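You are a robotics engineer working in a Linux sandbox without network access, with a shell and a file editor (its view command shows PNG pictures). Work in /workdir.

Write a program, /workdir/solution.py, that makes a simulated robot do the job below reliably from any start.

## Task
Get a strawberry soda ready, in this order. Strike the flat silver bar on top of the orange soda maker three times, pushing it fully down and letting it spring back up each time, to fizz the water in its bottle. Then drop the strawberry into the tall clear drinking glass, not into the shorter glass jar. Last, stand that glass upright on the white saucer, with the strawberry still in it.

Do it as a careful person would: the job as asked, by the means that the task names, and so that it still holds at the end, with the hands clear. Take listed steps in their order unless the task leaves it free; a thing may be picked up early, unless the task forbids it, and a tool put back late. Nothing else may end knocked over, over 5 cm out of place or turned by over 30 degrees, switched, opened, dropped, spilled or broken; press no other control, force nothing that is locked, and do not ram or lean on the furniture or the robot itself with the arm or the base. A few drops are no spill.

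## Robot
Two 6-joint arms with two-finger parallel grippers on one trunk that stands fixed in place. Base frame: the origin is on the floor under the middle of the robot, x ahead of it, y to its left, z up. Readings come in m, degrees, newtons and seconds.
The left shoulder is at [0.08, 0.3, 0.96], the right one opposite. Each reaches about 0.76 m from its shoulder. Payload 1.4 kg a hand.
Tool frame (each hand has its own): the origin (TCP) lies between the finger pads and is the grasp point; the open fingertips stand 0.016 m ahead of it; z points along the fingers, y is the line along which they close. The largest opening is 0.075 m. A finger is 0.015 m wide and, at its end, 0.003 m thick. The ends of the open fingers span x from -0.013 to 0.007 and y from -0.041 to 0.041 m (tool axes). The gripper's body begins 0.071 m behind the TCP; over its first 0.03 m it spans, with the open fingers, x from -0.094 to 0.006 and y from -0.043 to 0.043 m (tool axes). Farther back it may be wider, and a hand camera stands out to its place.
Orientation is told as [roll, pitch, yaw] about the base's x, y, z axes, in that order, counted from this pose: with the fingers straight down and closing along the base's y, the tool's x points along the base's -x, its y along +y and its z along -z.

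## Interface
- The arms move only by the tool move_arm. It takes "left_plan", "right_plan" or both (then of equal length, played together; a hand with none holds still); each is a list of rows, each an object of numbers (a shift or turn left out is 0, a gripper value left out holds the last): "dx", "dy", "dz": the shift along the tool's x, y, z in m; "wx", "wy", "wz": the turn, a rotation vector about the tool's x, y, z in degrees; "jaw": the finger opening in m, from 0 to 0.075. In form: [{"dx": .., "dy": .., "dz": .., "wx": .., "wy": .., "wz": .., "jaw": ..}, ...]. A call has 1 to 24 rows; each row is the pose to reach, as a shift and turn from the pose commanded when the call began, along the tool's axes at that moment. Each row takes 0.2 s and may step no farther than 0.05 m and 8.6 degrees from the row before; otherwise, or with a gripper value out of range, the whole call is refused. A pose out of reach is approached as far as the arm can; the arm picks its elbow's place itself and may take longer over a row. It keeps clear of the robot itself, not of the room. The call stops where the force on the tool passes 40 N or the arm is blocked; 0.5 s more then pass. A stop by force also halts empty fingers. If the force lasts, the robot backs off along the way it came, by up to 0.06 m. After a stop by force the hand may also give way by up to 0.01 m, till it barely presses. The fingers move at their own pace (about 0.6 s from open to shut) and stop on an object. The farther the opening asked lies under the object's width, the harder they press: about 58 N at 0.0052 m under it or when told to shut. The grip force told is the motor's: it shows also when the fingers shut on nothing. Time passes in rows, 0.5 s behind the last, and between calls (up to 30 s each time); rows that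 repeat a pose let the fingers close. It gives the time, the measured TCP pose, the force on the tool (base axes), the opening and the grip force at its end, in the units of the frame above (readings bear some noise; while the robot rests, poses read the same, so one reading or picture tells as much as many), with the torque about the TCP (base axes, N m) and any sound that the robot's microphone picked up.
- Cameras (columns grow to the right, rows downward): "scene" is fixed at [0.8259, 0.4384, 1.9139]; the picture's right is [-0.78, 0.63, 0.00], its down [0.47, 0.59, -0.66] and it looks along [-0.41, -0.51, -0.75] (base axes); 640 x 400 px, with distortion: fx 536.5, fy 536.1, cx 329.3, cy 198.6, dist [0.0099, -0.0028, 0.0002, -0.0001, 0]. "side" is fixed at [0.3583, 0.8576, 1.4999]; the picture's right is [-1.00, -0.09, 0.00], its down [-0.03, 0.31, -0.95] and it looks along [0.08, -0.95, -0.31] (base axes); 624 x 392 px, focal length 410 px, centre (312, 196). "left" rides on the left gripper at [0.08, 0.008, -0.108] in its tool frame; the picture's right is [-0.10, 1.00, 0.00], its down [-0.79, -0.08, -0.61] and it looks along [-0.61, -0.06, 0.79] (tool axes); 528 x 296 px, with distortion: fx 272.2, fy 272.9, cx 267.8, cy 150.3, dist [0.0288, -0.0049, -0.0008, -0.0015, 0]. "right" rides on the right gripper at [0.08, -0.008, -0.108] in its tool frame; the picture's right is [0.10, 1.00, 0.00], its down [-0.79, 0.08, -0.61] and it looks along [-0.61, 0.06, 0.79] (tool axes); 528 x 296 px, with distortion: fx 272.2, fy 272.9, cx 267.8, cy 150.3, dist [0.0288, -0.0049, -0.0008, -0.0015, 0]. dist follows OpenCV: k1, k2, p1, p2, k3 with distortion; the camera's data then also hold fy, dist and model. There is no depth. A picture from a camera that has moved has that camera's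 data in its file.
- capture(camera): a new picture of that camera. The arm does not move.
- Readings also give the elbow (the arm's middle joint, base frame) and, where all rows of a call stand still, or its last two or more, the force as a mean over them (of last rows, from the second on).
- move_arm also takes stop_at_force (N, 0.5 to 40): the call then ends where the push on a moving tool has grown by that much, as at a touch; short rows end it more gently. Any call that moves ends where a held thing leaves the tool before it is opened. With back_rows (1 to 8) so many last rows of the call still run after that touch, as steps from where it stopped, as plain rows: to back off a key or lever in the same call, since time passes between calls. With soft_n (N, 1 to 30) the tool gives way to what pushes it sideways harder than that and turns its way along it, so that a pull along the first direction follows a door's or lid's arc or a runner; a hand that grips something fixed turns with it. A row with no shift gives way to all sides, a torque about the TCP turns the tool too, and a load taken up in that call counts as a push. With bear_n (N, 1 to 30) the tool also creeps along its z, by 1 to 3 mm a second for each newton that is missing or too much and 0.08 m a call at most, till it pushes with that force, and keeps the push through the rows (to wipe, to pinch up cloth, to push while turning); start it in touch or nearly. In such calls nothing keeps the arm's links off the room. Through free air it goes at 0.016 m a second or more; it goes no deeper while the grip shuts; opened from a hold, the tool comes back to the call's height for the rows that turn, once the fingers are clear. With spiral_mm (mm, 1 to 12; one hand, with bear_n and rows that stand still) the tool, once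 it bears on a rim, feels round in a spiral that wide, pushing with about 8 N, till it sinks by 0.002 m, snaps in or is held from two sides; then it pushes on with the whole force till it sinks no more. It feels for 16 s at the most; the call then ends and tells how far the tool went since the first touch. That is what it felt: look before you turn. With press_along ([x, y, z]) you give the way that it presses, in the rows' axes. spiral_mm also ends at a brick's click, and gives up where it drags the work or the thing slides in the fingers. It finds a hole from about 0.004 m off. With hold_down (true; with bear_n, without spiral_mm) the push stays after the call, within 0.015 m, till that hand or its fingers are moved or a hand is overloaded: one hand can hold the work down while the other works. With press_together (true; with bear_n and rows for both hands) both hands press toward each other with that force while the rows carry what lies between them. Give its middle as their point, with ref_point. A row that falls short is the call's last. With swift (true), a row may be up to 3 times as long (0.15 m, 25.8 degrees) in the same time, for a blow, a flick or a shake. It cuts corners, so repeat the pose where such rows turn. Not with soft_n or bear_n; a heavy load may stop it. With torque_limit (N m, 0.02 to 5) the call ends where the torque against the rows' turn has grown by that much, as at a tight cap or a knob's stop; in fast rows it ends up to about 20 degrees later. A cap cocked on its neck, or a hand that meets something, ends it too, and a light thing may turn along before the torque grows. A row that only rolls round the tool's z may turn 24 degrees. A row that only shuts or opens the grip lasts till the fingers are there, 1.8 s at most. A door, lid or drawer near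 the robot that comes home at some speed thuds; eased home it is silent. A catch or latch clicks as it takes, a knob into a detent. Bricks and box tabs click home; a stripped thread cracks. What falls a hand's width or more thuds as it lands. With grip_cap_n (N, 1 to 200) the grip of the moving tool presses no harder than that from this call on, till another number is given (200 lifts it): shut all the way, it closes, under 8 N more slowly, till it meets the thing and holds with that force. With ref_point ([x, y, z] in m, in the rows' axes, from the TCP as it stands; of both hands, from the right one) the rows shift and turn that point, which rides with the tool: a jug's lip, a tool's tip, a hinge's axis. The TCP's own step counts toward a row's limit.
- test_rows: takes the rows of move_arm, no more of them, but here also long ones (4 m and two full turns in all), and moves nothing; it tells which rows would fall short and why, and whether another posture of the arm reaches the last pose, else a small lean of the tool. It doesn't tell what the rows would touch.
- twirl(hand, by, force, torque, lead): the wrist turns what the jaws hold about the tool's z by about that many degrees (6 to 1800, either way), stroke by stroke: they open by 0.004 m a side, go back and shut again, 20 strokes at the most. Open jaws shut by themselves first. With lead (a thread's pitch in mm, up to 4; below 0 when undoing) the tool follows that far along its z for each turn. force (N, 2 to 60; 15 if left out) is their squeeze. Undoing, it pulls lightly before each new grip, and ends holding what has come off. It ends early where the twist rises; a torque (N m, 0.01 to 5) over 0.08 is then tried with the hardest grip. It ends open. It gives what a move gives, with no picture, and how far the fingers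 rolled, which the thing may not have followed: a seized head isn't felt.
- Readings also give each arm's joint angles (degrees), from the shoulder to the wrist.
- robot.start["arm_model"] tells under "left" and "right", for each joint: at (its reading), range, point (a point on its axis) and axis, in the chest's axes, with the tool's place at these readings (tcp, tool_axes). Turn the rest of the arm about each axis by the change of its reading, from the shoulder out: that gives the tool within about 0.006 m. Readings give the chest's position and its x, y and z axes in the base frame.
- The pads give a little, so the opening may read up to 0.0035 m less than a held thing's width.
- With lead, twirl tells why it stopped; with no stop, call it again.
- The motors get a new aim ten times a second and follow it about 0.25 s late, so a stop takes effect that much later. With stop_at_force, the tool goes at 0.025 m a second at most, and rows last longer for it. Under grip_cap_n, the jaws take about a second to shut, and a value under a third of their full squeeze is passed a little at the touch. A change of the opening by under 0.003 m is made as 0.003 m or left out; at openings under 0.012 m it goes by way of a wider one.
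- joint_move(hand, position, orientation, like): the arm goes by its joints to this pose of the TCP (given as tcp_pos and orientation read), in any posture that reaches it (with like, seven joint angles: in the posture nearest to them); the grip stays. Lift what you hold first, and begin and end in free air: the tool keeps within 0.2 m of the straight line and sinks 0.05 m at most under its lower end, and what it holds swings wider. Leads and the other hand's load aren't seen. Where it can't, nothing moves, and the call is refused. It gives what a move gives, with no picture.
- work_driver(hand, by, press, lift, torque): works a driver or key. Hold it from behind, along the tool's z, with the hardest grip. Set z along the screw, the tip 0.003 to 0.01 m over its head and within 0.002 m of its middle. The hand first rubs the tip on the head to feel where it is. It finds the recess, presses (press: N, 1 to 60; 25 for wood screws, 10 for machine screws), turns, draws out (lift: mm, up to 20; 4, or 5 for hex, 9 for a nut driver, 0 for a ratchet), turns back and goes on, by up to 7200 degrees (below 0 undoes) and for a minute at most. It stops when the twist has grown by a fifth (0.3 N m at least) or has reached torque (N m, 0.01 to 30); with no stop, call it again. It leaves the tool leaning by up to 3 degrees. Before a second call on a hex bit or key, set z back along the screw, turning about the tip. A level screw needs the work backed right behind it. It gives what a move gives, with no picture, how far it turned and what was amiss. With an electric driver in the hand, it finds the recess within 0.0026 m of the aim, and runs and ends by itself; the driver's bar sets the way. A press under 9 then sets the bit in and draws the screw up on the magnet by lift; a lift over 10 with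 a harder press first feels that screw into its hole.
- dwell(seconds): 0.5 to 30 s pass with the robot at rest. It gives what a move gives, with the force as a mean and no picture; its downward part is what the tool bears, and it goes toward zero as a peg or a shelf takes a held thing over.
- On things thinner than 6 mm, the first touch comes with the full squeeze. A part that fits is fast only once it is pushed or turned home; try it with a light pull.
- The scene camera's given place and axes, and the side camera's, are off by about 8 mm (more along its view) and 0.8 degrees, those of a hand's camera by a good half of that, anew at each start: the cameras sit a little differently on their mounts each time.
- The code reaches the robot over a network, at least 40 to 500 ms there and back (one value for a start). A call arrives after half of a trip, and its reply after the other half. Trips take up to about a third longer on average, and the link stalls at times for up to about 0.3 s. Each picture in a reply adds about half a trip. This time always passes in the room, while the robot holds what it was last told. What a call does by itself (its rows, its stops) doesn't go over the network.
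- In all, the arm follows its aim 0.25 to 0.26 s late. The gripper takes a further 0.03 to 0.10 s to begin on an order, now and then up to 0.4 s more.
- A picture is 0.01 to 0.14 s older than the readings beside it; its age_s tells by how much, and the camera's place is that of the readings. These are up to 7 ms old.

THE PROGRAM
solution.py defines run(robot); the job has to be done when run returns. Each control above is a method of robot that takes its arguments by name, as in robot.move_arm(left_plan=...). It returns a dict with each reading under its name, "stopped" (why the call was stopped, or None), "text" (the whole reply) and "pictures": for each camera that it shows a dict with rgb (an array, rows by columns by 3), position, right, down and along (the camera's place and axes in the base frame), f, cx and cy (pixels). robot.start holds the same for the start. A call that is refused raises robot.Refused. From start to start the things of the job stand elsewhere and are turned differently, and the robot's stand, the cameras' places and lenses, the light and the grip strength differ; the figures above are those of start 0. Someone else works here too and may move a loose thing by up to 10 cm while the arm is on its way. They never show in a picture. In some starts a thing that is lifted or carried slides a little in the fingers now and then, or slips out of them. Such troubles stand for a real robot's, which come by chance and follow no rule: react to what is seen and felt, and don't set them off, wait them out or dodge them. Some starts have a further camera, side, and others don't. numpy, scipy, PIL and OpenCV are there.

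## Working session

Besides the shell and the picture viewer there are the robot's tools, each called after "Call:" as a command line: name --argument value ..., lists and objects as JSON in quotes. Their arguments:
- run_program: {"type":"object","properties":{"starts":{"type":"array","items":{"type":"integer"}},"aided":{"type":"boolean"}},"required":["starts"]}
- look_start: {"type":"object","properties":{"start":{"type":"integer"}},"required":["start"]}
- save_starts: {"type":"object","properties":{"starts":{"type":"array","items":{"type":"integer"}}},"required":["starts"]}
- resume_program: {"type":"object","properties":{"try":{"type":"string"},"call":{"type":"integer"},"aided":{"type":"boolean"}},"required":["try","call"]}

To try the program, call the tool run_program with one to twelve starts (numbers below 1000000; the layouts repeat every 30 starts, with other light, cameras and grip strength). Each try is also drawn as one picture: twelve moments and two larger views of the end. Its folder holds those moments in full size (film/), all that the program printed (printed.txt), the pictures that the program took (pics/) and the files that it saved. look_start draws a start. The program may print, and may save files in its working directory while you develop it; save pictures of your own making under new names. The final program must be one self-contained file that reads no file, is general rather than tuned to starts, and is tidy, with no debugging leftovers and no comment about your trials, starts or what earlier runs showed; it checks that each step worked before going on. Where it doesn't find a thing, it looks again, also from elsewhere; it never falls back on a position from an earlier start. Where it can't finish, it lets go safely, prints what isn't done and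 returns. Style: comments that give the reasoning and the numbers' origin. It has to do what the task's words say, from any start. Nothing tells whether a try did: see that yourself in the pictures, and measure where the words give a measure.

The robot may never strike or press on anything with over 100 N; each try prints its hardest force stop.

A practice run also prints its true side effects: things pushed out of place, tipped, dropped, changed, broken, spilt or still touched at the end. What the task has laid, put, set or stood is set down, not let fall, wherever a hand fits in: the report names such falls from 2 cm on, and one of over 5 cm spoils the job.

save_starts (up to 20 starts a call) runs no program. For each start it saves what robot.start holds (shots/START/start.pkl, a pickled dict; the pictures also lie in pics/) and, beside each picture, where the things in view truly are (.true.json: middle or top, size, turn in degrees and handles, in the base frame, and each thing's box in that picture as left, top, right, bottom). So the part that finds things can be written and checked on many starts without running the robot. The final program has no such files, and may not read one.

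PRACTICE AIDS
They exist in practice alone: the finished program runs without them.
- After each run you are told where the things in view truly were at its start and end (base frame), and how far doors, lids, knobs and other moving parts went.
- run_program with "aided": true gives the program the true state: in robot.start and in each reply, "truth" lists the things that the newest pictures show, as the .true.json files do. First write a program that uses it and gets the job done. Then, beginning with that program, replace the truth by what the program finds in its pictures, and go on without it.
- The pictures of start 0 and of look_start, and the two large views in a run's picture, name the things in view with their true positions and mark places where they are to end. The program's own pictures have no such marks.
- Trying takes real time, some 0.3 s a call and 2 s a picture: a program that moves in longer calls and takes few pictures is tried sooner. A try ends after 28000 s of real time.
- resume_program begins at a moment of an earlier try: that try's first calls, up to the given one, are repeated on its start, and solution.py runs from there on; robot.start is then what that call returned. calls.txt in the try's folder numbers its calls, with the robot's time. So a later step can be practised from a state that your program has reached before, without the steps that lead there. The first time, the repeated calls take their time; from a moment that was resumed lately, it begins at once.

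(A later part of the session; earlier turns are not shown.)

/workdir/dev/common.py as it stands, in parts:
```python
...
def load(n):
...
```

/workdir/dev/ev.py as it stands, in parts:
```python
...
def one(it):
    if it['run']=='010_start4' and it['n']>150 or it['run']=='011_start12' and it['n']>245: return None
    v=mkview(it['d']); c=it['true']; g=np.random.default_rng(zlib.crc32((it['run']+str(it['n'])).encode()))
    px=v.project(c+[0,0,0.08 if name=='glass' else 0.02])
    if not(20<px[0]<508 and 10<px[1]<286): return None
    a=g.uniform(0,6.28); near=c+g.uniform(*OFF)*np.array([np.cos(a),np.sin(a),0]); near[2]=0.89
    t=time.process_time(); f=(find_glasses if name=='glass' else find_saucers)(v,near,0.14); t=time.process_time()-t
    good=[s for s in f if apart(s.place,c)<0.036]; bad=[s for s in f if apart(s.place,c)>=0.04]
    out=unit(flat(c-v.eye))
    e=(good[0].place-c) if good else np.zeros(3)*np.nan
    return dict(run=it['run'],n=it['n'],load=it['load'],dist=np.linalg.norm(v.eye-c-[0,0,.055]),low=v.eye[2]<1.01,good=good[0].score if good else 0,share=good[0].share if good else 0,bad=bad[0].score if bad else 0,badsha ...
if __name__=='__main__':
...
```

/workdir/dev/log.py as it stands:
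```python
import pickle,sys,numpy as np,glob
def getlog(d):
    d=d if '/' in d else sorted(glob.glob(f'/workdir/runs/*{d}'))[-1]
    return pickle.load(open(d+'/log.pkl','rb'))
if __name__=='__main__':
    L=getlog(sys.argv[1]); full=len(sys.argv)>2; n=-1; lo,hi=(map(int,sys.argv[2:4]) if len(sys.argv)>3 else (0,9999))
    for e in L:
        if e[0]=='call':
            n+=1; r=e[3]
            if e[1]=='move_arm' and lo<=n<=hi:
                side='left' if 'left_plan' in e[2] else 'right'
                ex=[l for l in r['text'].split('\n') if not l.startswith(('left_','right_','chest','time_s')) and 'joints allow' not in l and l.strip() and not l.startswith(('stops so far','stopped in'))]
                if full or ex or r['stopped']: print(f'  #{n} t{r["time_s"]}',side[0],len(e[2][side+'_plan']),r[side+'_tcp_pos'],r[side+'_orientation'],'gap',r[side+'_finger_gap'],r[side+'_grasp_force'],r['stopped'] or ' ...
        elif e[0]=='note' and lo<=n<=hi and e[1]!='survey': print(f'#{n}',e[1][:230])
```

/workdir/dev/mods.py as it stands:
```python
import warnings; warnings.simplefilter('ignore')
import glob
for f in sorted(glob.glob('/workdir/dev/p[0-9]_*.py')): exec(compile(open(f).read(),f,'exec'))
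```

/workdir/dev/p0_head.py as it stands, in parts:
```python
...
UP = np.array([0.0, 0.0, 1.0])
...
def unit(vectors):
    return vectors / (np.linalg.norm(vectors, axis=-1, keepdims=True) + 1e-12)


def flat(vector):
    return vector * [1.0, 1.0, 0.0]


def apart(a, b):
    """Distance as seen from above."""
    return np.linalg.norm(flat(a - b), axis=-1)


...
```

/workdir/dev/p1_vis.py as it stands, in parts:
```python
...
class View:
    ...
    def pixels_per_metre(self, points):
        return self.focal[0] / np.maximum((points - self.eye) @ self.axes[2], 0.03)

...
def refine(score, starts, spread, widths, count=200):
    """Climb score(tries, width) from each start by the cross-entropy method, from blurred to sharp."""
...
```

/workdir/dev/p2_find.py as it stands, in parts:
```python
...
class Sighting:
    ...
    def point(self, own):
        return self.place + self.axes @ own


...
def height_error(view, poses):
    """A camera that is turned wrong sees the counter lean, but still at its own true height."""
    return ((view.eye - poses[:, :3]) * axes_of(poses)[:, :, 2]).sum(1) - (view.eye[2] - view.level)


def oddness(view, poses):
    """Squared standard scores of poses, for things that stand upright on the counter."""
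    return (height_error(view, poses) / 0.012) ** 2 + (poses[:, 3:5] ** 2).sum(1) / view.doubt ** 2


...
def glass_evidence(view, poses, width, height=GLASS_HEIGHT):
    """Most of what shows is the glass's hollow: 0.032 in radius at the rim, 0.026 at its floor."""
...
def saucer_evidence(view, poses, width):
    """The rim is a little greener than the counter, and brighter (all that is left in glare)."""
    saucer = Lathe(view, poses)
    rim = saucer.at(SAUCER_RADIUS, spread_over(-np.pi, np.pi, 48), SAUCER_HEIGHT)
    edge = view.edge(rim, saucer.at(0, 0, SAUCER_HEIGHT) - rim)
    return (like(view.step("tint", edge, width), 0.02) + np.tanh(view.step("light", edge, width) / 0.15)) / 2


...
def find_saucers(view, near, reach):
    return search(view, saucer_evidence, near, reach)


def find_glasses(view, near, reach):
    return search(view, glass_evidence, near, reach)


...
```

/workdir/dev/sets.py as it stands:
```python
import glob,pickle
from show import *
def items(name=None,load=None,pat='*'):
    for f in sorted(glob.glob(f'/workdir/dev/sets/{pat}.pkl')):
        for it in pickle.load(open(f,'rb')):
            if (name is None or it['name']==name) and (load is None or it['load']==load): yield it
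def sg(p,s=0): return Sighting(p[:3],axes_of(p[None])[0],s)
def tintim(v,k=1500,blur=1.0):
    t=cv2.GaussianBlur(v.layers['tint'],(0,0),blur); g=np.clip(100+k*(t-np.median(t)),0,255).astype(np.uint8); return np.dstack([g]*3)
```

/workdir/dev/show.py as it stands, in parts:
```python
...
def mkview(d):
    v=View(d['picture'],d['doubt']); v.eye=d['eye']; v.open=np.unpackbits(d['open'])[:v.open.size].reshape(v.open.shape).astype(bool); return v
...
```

```bash
cd /workdir/dev && export OMP_NUM_THREADS=1 OPENBLAS_NUM_THREADS=1 && sed -i "s/dz=e\[2\],found=f)/dz=e[2],found=f,near=near,true=c)/" ev.py && OFF=0.05,0.1 python3 ev.py glass | cut -c1-400 && python3 - <<'E'
import pickle,numpy as np
R=pickle.load(open('/workdir/dev/ev.pkl','rb'))
for r in R:
    f=r['found'][0]
    if not r['top']: print(r['run'],r['n'],r['load'],r['low'],'ratio',round(f['score']/max(f['share'],.5),2),'from near',np.linalg.norm((f['place']-r['near'])[:2]).round(3),'from true',np.linalg.norm((f['place']-r['true'])[:2]).round(3))
E
```

```text
high empty  n=169 top=166 good [0.   0.49 0.66] bad [0.24 0.32 0.51] depth mm 1.7 6.6 max 36.0 t [0.58]
low empty   n=74 top=71 good [0.   0.45 0.61] bad [0.27 0.47 0.56] depth mm 3.4 6.8 max 25.0 t [0.59]
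berry far   n=29 top=29 good [0.36 0.46 0.55] bad [0.2  0.27 0.31] depth mm 9.5 6.3 max 31.0 t [0.59]
berry near  n=45 top=42 good [0.02 0.22 0.44] bad [0.21 0.27 0.34] depth mm 2.4 5.5 max 17.0 t [0.63]
fails [('08_start4', 90, '', 0.18, 0.19), ('10_start4', 94, 'berry', 0.19, 0.22), ('10_start7', 85, 'berry', 0.2, 0.25), ('10_start7', 107, '', 0.49, 0.5), ('11_start11', 166, '', 0.0, 0.46), ('11_start14', 94, '', 0.4, 0.42), ('12_start19', 93, 'berry', 0.02, 0.27), ('12_start26', 136, '', 0.0, 0.27), ('12_start26', 138, '', 0.25, 0.3)]
008_start4 90  False ratio 0.23 from near 0.106 from true 0.081
010_start4 94 berry False ratio 0.29 from near 0.064 from true 0.066
010_start7 85 berry False ratio 0.34 from near 0.036 from true 0.095
010_start7 107  True ratio 0.5 from near 0.111 from true 0.104
011_start11 166  True ratio 0.66 from near 0.119 from true 0.051
011_start14 94  True ratio 0.47 from near 0.159 from true 0.245
012_start19 93 berry False ratio 0.33 from near 0.126 from true 0.113
012_start26 136  False ratio 0.41 from near 0.158 from true 0.083
012_start26 138  False ratio 0.3 from near 0.145 from true 0.086
```

```bash
cd /workdir/dev && export OMP_NUM_THREADS=1 OPENBLAS_NUM_THREADS=1 && cat > t32.py <<'E'
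from sets import *
for it in items('glass'):
    T=it['T']
    if 'saucer' not in T or it['load'] or it['tcp'][2]<1.02: continue
    s=np.array(T['saucer']['centre'])-[0,0,.012]; c=it['true']
    if apart(s,c)>0.05: continue
    v=mkview(it['d']); S=find_saucers(v,s,0.05)[0]; g=find_glasses(v,s,0.14)[0]
    lean=S.axes[:2,2]/S.axes[2,2]; xy=np.array(list(itertools.product(np.arange(-.04,.0401,.001),repeat=2)))
    P=np.c_[S.place+np.c_[xy,np.full(len(xy),.005)]@S.axes.T,np.tile(lean,(len(xy),1))]
    w=max(0.003*v.pixels_per_metre(s),2); sc=np.nan_to_num(glass_evidence(v,P,w)).mean(1); k=np.argmax(sc)
    out=unit(flat(c-v.eye)); R=np.stack([out,np.cross(UP,out),UP],1); o=lambda x:str((x@R*1e3).round().astype(int).tolist()).ljust(15)
    # free fit, slid along the line of sight onto the saucer's floor
    up=S.axes[:,2]; ray=g.place-v.eye; q=v.eye+ray*((S.point(.005*UP)-v.eye)@up)/(ray@up)
    print(it['run'],it['n'],'d',round(apart(v.eye,c),2),'true',o(c-s),'tilt',T['water glass']['tilt'],'free err',o(g.place-S.place-c+s),round(g.score,2),'rel lean',round(np.degrees(np.arccos(g.axes[:,2]@up))),'tied err',o(P[k,:3]-S.place-c+s),round(sc[k],2),'slid',o(q-S.place-c+s))
E
python3 t32.py
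```

```text
010_start5 164 d 0.28 true [7, 6, 5]       tilt 0 free err [-1, -1, 7]     0.65 rel lean 1 tied err [8, -2, 0]      0.55 slid [7, -1, 0]     
010_start5 166 d 0.27 true [6, 6, 5]       tilt 0 free err [0, -1, 6]      0.64 rel lean 2 tied err [8, -2, 0]      0.53 slid [7, -1, 0]     
010_start7 135 d 0.18 true [14, -1, 5]     tilt 0 free err [1, 0, -1]      0.69 rel lean 3 tied err [1, 4, 0]       0.6 slid [0, 0, 0]      
010_start7 137 d 0.18 true [14, -1, 5]     tilt 0 free err [1, 0, 5]       0.68 rel lean 2 tied err [2, 1, 0]       0.66 slid [5, 0, 0]      
011_start10 122 d 0.2 true [12, -2, 5]     tilt 0 free err [3, 1, 3]       0.68 rel lean 3 tied err [1, 1, 0]       0.65 slid [5, 1, 0]      
011_start10 124 d 0.19 true [12, -2, 5]     tilt 0 free err [3, 1, 3]       0.67 rel lean 3 tied err [2, 0, 0]       0.65 slid [5, 1, 0]      
011_start11 189 d 0.31 true [12, 5, 5]      tilt 0 free err [11, -1, -16]   0.38 rel lean 4 tied err [13, -2, 1]     0.48 slid [-12, -1, 0]   
011_start11 195 d 0.17 true [-1, 13, 5]     tilt 0 free err [2, 0, 5]       0.6 rel lean 3 tied err [3, 3, 0]       0.54 slid [6, 0, 0]      
011_start11 239 d 0.16 true [-8, -2, 5]     tilt 0 free err [3, 1, 5]       0.64 rel lean 2 tied err [3, 1, 0]       0.6 slid [7, 1, 0]      
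011_start11 241 d 0.17 true [-8, -2, 5]     tilt 0 free err [4, 1, 4]       0.66 rel lean 1 tied err [5, 0, 0]       0.63 slid [6, 1, 0]      
011_start12 223 d 0.2 true [12, -1, 8]     tilt 7 free err [9, 0, -15]     0.57 rel lean 2 tied err [0, 3, -3]      0.46 slid [-1, 0, -3]    
011_start12 227 d 0.19 true [12, 0, 8]      tilt 7 free err [8, 1, -13]     0.54 rel lean 1 tied err [0, 1, -3]      0.45 slid [-1, 1, -3]    
011_start12 272 d 0.22 true [7, -10, 5]     tilt 0 free err [3, 0, 3]       0.58 rel lean 1 tied err [5, 1, 0]       0.57 slid [6, 0, 0]      
011_start12 274 d 0.2 true [7, -10, 5]     tilt 0 free err [4, 0, 2]       0.57 rel lean 2 tied err [5, 2, 0]       0.53 slid [5, 0, 0]      
011_start14 122 d 0.23 true [4, -1, 5]      tilt 0 free err [3, 1, 3]       0.57 rel lean 3 tied err [7, -3, 0]      0.5 slid [6, 1, 0]      
011_start14 124 d 0.23 true [4, -1, 5]      tilt 0 free err [5, 0, 3]       0.57 rel lean 2 tied err [10, -2, 0]     0.53 slid [8, 0, 0]      
011_start18 151 d 0.21 true [12, -3, 5]     tilt 0 free err [3, 0, 7]       0.67 rel lean 1 tied err [7, 0, -1]      0.65 slid [9, -1, -1]    
011_start18 153 d 0.21 true [12, -3, 5]     tilt 0 free err [2, -1, 6]      0.67 rel lean 1 tied err [6, 0, 0]       0.65 slid [8, -1, -1]    
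011_start9 152 d 0.2 true [11, 1, 8]      tilt 6 free err [-1, -2, 4]     0.44 rel lean 3 tied err [5, 1, -3]      0.41 slid [6, -2, -3]    
011_start9 154 d 0.21 true [11, 1, 8]      tilt 6 free err [-3, -3, 6]     0.43 rel lean 2 tied err [0, 0, -3]      0.4 slid [5, -3, -3]    
012_start20 133 d 0.19 true [-1, -5, 5]     tilt 0 free err [1, 1, 4]       0.56 rel lean 1 tied err [4, 0, 0]       0.55 slid [5, 1, 0]      
012_start20 135 d 0.19 true [-1, -5, 5]     tilt 0 free err [2, 0, 4]       0.56 rel lean 2 tied err [4, 0, 0]       0.55 slid [6, 0, 0]      
012_start21 153 d 0.2 true [5, -1, 5]      tilt 0 free err [-1, 0, -7]     0.62 rel lean 6 tied err [4, -2, 0]      0.63 slid [-7, 0, 0]     
012_start21 155 d 0.19 true [5, -1, 5]      tilt 0 free err [3, -1, -7]     0.66 rel lean 0 tied err [-1, -1, 0]     0.61 slid [-2, -1, 0]    
012_start22 242 d 0.21 true [4, 2, 5]       tilt 0 free err [8, 0, -8]      0.45 rel lean 2 tied err [3, 1, 0]       0.42 slid [0, 0, 0]      
012_start22 244 d 0.19 true [4, 2, 5]       tilt 0 free err [7, 1, -7]      0.46 rel lean 2 tied err [4, 0, 0]       0.42 slid [1, 1, 0]      
012_start23 152 d 0.18 true [0, -3, 5]      tilt 0 free err [4, -1, 2]      0.57 rel lean 3 tied err [1, -1, 0]      0.54 slid [6, -1, 0]     
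012_start23 154 d 0.17 true [0, -3, 5]      tilt 0 free err [6, -1, -3]     0.58 rel lean 1 tied err [3, -1, 0]      0.55 slid [4, -1, 0]     
012_start25 144 d 0.2 true [-9, -3, 5]     tilt 0 free err [4, 0, 6]       0.58 rel lean 3 tied err [8, 2, 0]       0.49 slid [9, 0, 0]      
012_start25 146 d 0.2 true [-10, -3, 5]    tilt 0 free err [11, 0, -9]     0.56 rel lean 1 tied err [6, 1, 0]       0.55 slid [4, 0, 0]      
012_start26 134 d 0.3 true [6, 4, 5]       tilt 0 free err [-11, 1, 16]    0.28 rel lean 2 tied err [10, 1, 1]      0.34 slid [15, 2, 1]     
012_start26 136 d 0.3 true [5, 5, 5]       tilt 0 free err [70, 9, -45]    0.26 rel lean 6 tied err [12, 2, 1]      0.21 slid [1, 4, 0]      
012_start26 138 d 0.26 true [6, 4, 5]       tilt 0 free err [110, -3, -78]  0.31 rel lean 13 tied err [9, 1, 1]       0.33 slid [-5, -4, 0]    
012_start26 160 d 0.25 true [3, 6, 5]       tilt 0 free err [34, 54, 13]    0.31 rel lean 2 tied err [36, 17, 5]     0.12 slid [50, 58, 7]    
012_start26 170 d 0.37 true [-5, 5, 5]      tilt 0 free err [5, -5, -5]     -0.0 rel lean 0 tied err [18, -60, 0]    0.0 slid [-2, -4, 0]    
012_start27 139 d 0.29 true [3, 7, 5]       tilt 0 free err [5, 0, 3]       0.5 rel lean 1 tied err [9, -2, 1]      0.49 slid [7, 0, 1]      
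012_start27 141 d 0.28 true [3, 7, 5]       tilt 0 free err [3, 0, 5]       0.49 rel lean 1 tied err [10, -2, 1]     0.47 slid [8, 0, 1]      
```

```bash
cd /workdir/dev && export OMP_NUM_THREADS=1 OPENBLAS_NUM_THREADS=1 && cat > t33.py <<'E'
from sets import *
from multiprocessing import Pool
import mods
def one(a):
    it,r,h=a; mods.SAUCER_RADIUS,mods.SAUCER_HEIGHT=r,h
    v=mkview(it['d']); c=it['true']
    def score(p,w): return np.nan_to_num(saucer_evidence(v,p,w)).mean(1)-0.008*oddness(v,p)
    w=np.maximum(np.array([0.005,0.003,0.002])*v.pixels_per_metre(c),[2.5,2,1.5])
    p=refine(score,[it['ref'][1]],[.004]*3+[.02]*2,w,128)[0]
    return v.eye[2],np.linalg.norm(p[:3]+.02*UP-v.eye)-np.linalg.norm(c+.02*UP-v.eye),height_error(v,p[None])[0],score(p[None],w[2])[0],p[3:]@unit(flat(c-v.eye))[:2]
if __name__=='__main__':
    its=[it for it in items('saucer') if it['ref'] and it['ref'][0]>0.45 and it['ref'][2]>0.7 and not it['load']]
    for r,h in((.07,.023),(.069,.023),(.07,.02),(.069,.02)):
        with Pool(2) as p: D=np.array(p.map(one,[(it,r,h) for it in its]))
        for m in(D[:,0]>1.05,D[:,0]<1.05): print(r,h,m.sum(),'dist',(D[m,1].mean()*1e3).round(1),(D[m,1].std()*1e3).round(1),'h',(D[m,2].mean()*1e3).round(1),(D[m,2].std()*1e3).round(1),D[m,3].mean().round(3),'lean',D[m,4].mean().round(3),D[m,4].std().round(3))
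E
python3 t33.py
```

```text
0.07 0.023 69 dist 1.4 2.0 h 5.0 3.0 0.735 lean -0.002 0.038
0.07 0.023 9 dist 2.0 4.0 h 5.4 8.0 0.659 lean -0.026 0.046
0.069 0.023 69 dist -2.6 2.1 h 2.4 3.1 0.737 lean -0.004 0.037
0.069 0.023 9 dist -1.1 3.8 h 4.4 7.9 0.657 lean -0.026 0.047
0.07 0.02 69 dist -0.6 1.9 h 2.6 3.0 0.737 lean -0.004 0.038
0.07 0.02 9 dist 1.1 4.0 h 2.3 8.3 0.659 lean -0.026 0.047
0.069 0.02 69 dist -4.6 2.0 h -0.0 3.0 0.737 lean -0.006 0.038
0.069 0.02 9 dist -2.0 3.8 h 1.5 8.0 0.66 lean -0.026 0.046
```

```bash
cd /workdir/dev && export OMP_NUM_THREADS=1 OPENBLAS_NUM_THREADS=1 && python3 log.py 012_start25 42 62 | cut -c1-200; python3 log.py 012_start26 46 62 | cut -c1-200; python3 log.py 012_start27 44 62 | cut -c1-200
```

```text
#42 soda maker [[[0.7690, 0.1610, 0.8490], 0.7300, 1.0000]] true [0.766, 0.17, 1.245]
  #43 t91.6 l 5 [0.6085, 0.1778, 1.2018] [-0.6, -68.9, -11.6] gap 0.05 0.0  
#44 soda maker [[[0.7760, 0.1790, 0.8620], 0.7600, 1.0000]] true [0.766, 0.17, 1.245]
#44 beyond 0.0120
  #45 t94.0 l 3 [0.642, 0.1824, 1.2556] [-24.9, -88.9, 12.6] gap 0.02 0.1  
  #46 t95.7 l 4 [0.6643, 0.1779, 1.2958] [-179.8, -69.2, 167.5] gap 0.02 0.0  
  #47 t97.4 l 4 [0.7186, 0.1662, 1.2554] [-179.8, -70.2, 167.4] gap 0.02 0.0  
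  #48 t98.4 l 1 [0.7178, 0.1668, 1.2625] [-179.8, -69.6, 167.5] gap 0.02 0.1  
  #49 t100.1 l 2 [0.7073, 0.1689, 1.2468] [178.8, -66.2, 168.7] gap 0.02 0.0 stopped in row 2 (left hand): the arm was blocked (hand on something outside); the commanded pose is now the measured one [
#49 strike 110.0000 0.0833 -0.0183 lever 1.4000
  #50 t101.3 l 1 [0.7248, 0.1653, 1.2697] [179.3, -73.3, 168.2] gap 0.02 0.0  
#50 up 0.0412 lever -0.0000
  #51 t102.5 l 1 [0.7201, 0.1663, 1.2535] [179.3, -73.7, 168.2] gap 0.02 0.3  
  #52 t103.5 l 1 [0.7197, 0.1667, 1.2547] [179.4, -74.5, 168.2] gap 0.02 0.0  
  #53 t104.8 l 1 [0.7167, 0.1678, 1.2642] [179.4, -74.4, 168.2] gap 0.02 0.1  
  #54 t106.5 l 2 [0.6877, 0.1708, 1.2374] [178.1, -68.0, 169.1] gap 0.02 0.1 stopped in row 2 (left hand): the arm was blocked (hand on something outside); the commanded pose is now the measured one [
#54 strike 110.0000 0.0739 -0.0089 lever 0.7000
  #55 t107.7 l 2 [0.7231, 0.1632, 1.2642] [178.7, -74.2, 168.6] gap 0.02 0.0  
#55 up 0.0357 lever -0.0000
  #56 t108.7 l 1 [0.7215, 0.1659, 1.257] [179.9, -74.3, 167.7] gap 0.02 0.0  
  #57 t109.8 l 1 [0.7184, 0.1673, 1.2606] [179.9, -74.1, 167.8] gap 0.02 0.1  
  #58 t111.4 l 2 [0.6924, 0.1713, 1.2392] [178.1, -68.1, 169.2] gap 0.02 0.0 stopped in row 2 (left hand): the arm was blocked (hand on something outside); the commanded pose is now the measured one [
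#58 strike 110.0000 0.0757 -0.0107 lever 0.7000
  #59 t112.9 l 2 [0.7234, 0.1664, 1.2705] [179.6, -73.3, 168.1] gap 0.02 0.1  
#59 up 0.0420 lever -0.0000
  #60 t114.5 l 4 [0.6554, 0.1808, 1.248] [-3.0, -85.8, -9.3] gap 0.02 0.0  
  #61 t117.8 l 12 [0.3033, 0.2518, 1.1179] [-0.1, -21.6, -11.1] gap 0.02 0.1  
  #62 t119.0 l 2 [0.2821, 0.1956, 1.1172] [-0.6, -21.4, -25.0] gap 0.02 0.0  
#46 soda maker [[[0.7360, 0.0530, 0.8460], 0.6900, 1.0000]] true [0.716, 0.02, 1.245]
  #47 t95.5 l 5 [0.5735, 0.0584, 1.204] [-0.1, -70.0, -24.9] gap 0.0499 0.0  
#48 soda maker [[[0.7390, 0.0470, 0.8590], 0.6500, 1.0000]] true [0.716, 0.02, 1.245]
#48 beyond 0.0120
  #49 t97.7 l 3 [0.6065, 0.0448, 1.2506] [-5.3, -88.9, -20.0] gap 0.02 0.0  
  #50 t99.3 l 4 [0.6271, 0.0348, 1.2901] [-179.9, -69.5, 154.4] gap 0.02 0.1  
  #51 t100.8 l 4 [0.6781, 0.0115, 1.253] [-180.0, -70.3, 154.5] gap 0.02 0.2  
  #52 t102.5 l 2 [0.6677, 0.0182, 1.2416] [179.8, -66.8, 155.5] gap 0.02 0.3 stopped in row 2 (left hand): the arm was blocked (hand on something outside); the commanded pose is now the measured one [
#52 strike 110.0000 0.0826 -0.0176 lever 1.3000
  #53 t103.4 l 1 [0.682, 0.0117, 1.2608] [179.8, -73.6, 155.0] gap 0.02 0.1  
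#53 up 0.0368 lever -0.0000
  #54 t104.5 l 2 [0.6607, 0.0206, 1.2396] [179.5, -67.9, 155.4] gap 0.0203 1.6  ['heard: click']
#54 strike 110.0000 0.0806 -0.0156 lever 7.3000
  #55 t105.9 l 1 [0.6658, 0.0194, 1.2405] [-180.0, -69.4, 154.9] gap 0.02 0.3 stopped in row 1 (left hand): the arm was blocked (hand on something outside); the commanded pose is now the measured one 
#55 deeper -0.0165 lever 1.1000
  #56 t107.0 l 1 [0.684, 0.0098, 1.2592] [179.9, -74.1, 154.7] gap 0.02 0.1  
#56 up 0.0352 lever -0.0000
  #57 t107.9 l 1 [0.6775, 0.0127, 1.2583] [180.0, -73.9, 154.7] gap 0.02 0.1  
  #58 t109.0 l 2 [0.658, 0.0248, 1.2331] [-179.9, -69.7, 154.8] gap 0.0203 1.6  ['heard: click']
#58 strike 110.0000 0.0741 -0.0091 lever 7.3000
  #59 t109.9 l 1 [0.6613, 0.0217, 1.2199] [179.7, -73.5, 154.7] gap 0.02 0.4  
#59 deeper 0.0041 lever 6.8000
  #60 t111.3 l 3 [0.6892, 0.0062, 1.2453] [-179.2, -75.9, 153.7] gap 0.02 0.0  
#60 up 0.0213 lever -0.0000
  #61 t112.8 l 4 [0.6231, 0.0374, 1.2184] [-1.0, -85.7, -24.5] gap 0.02 0.0  
  #62 t116.0 l 12 [0.2849, 0.1977, 1.1183] [0.2, -21.9, -25.2] gap 0.02 0.1  
#44 soda maker [[[0.7450, -0.0530, 0.9080], 0.7500, 1.0000]] true [0.716, -0.08, 1.245]
  #45 t87.6 r 4 [0.5527, -0.1038, 1.2579] [-0.3, -75.4, 21.7] gap 0.05 0.1  
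#46 soda maker [[[0.7420, -0.0650, 0.9120], 0.7600, 1.0000]] true [0.716, -0.08, 1.245]
#46 beyond 0.0120
  #47 t89.4 r 2 [0.5778, -0.0995, 1.2929] [-2.5, -88.6, 23.8] gap 0.0201 0.0  
  #48 t90.6 r 3 [0.5972, -0.0922, 1.3358] [-179.8, -74.3, -158.8] gap 0.0201 0.0  
  #49 t92.0 r 4 [0.6517, -0.0711, 1.2968] [-179.8, -74.9, -158.9] gap 0.0201 0.1  
  #50 t92.8 r 1 [0.6496, -0.0721, 1.3035] [-179.8, -74.4, -158.9] gap 0.0201 0.1  
  #51 t93.9 r 2 [0.6426, -0.0733, 1.2582] [-178.7, -76.9, -159.9] gap 0.0201 0.4  ['heard: click']
#51 strike 105.0000 0.0536 0.0114 lever 7.2000
  #52 t94.7 r 1 [0.6424, -0.0753, 1.2589] [-178.8, -74.8, -160.0] gap 0.0201 0.0  
#52 deeper 0.0107 lever 7.3000
  #53 t95.9 r 3 [0.6463, -0.0728, 1.3277] [-179.2, -74.9, -159.3] gap 0.0201 0.1  
#53 up 0.0581 lever -0.0000
  #54 t97.0 r 2 [0.6562, -0.0687, 1.2895] [-179.2, -76.8, -159.3] gap 0.0201 0.1  
  #55 t97.8 r 1 [0.6491, -0.0729, 1.3019] [-179.2, -76.2, -159.4] gap 0.0201 0.0  
  #56 t98.8 r 2 [0.6361, -0.0764, 1.2572] [-178.0, -76.4, -160.3] gap 0.0201 0.1  ['heard: click']
#56 strike 105.0000 0.0526 0.0124 lever 7.3000
  #57 t99.7 r 1 [0.6354, -0.0769, 1.2578] [-178.3, -74.4, -160.1] gap 0.0201 0.1  
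#57 deeper 0.0118 lever 7.3000
  #58 t101.1 r 4 [0.6467, -0.073, 1.3302] [-179.0, -74.4, -159.4] gap 0.0201 0.0  
#58 up 0.0606 lever -0.0000
  #59 t102.1 r 2 [0.6567, -0.0689, 1.2882] [-178.9, -76.3, -159.5] gap 0.0201 0.0  
  #60 t103.0 r 1 [0.6497, -0.0724, 1.3017] [-178.9, -76.0, -159.6] gap 0.0201 0.0  
  #61 t104.0 r 2 [0.6354, -0.0757, 1.2566] [-177.8, -77.1, -160.5] gap 0.0201 0.0  ['heard: click']
#61 strike 105.0000 0.0520 0.0130 lever 7.3000
  #62 t104.8 r 1 [0.6346, -0.077, 1.2574] [-178.1, -74.7, -160.3] gap 0.0201 0.0  
#62 deeper 0.0122 lever 7.3000
```

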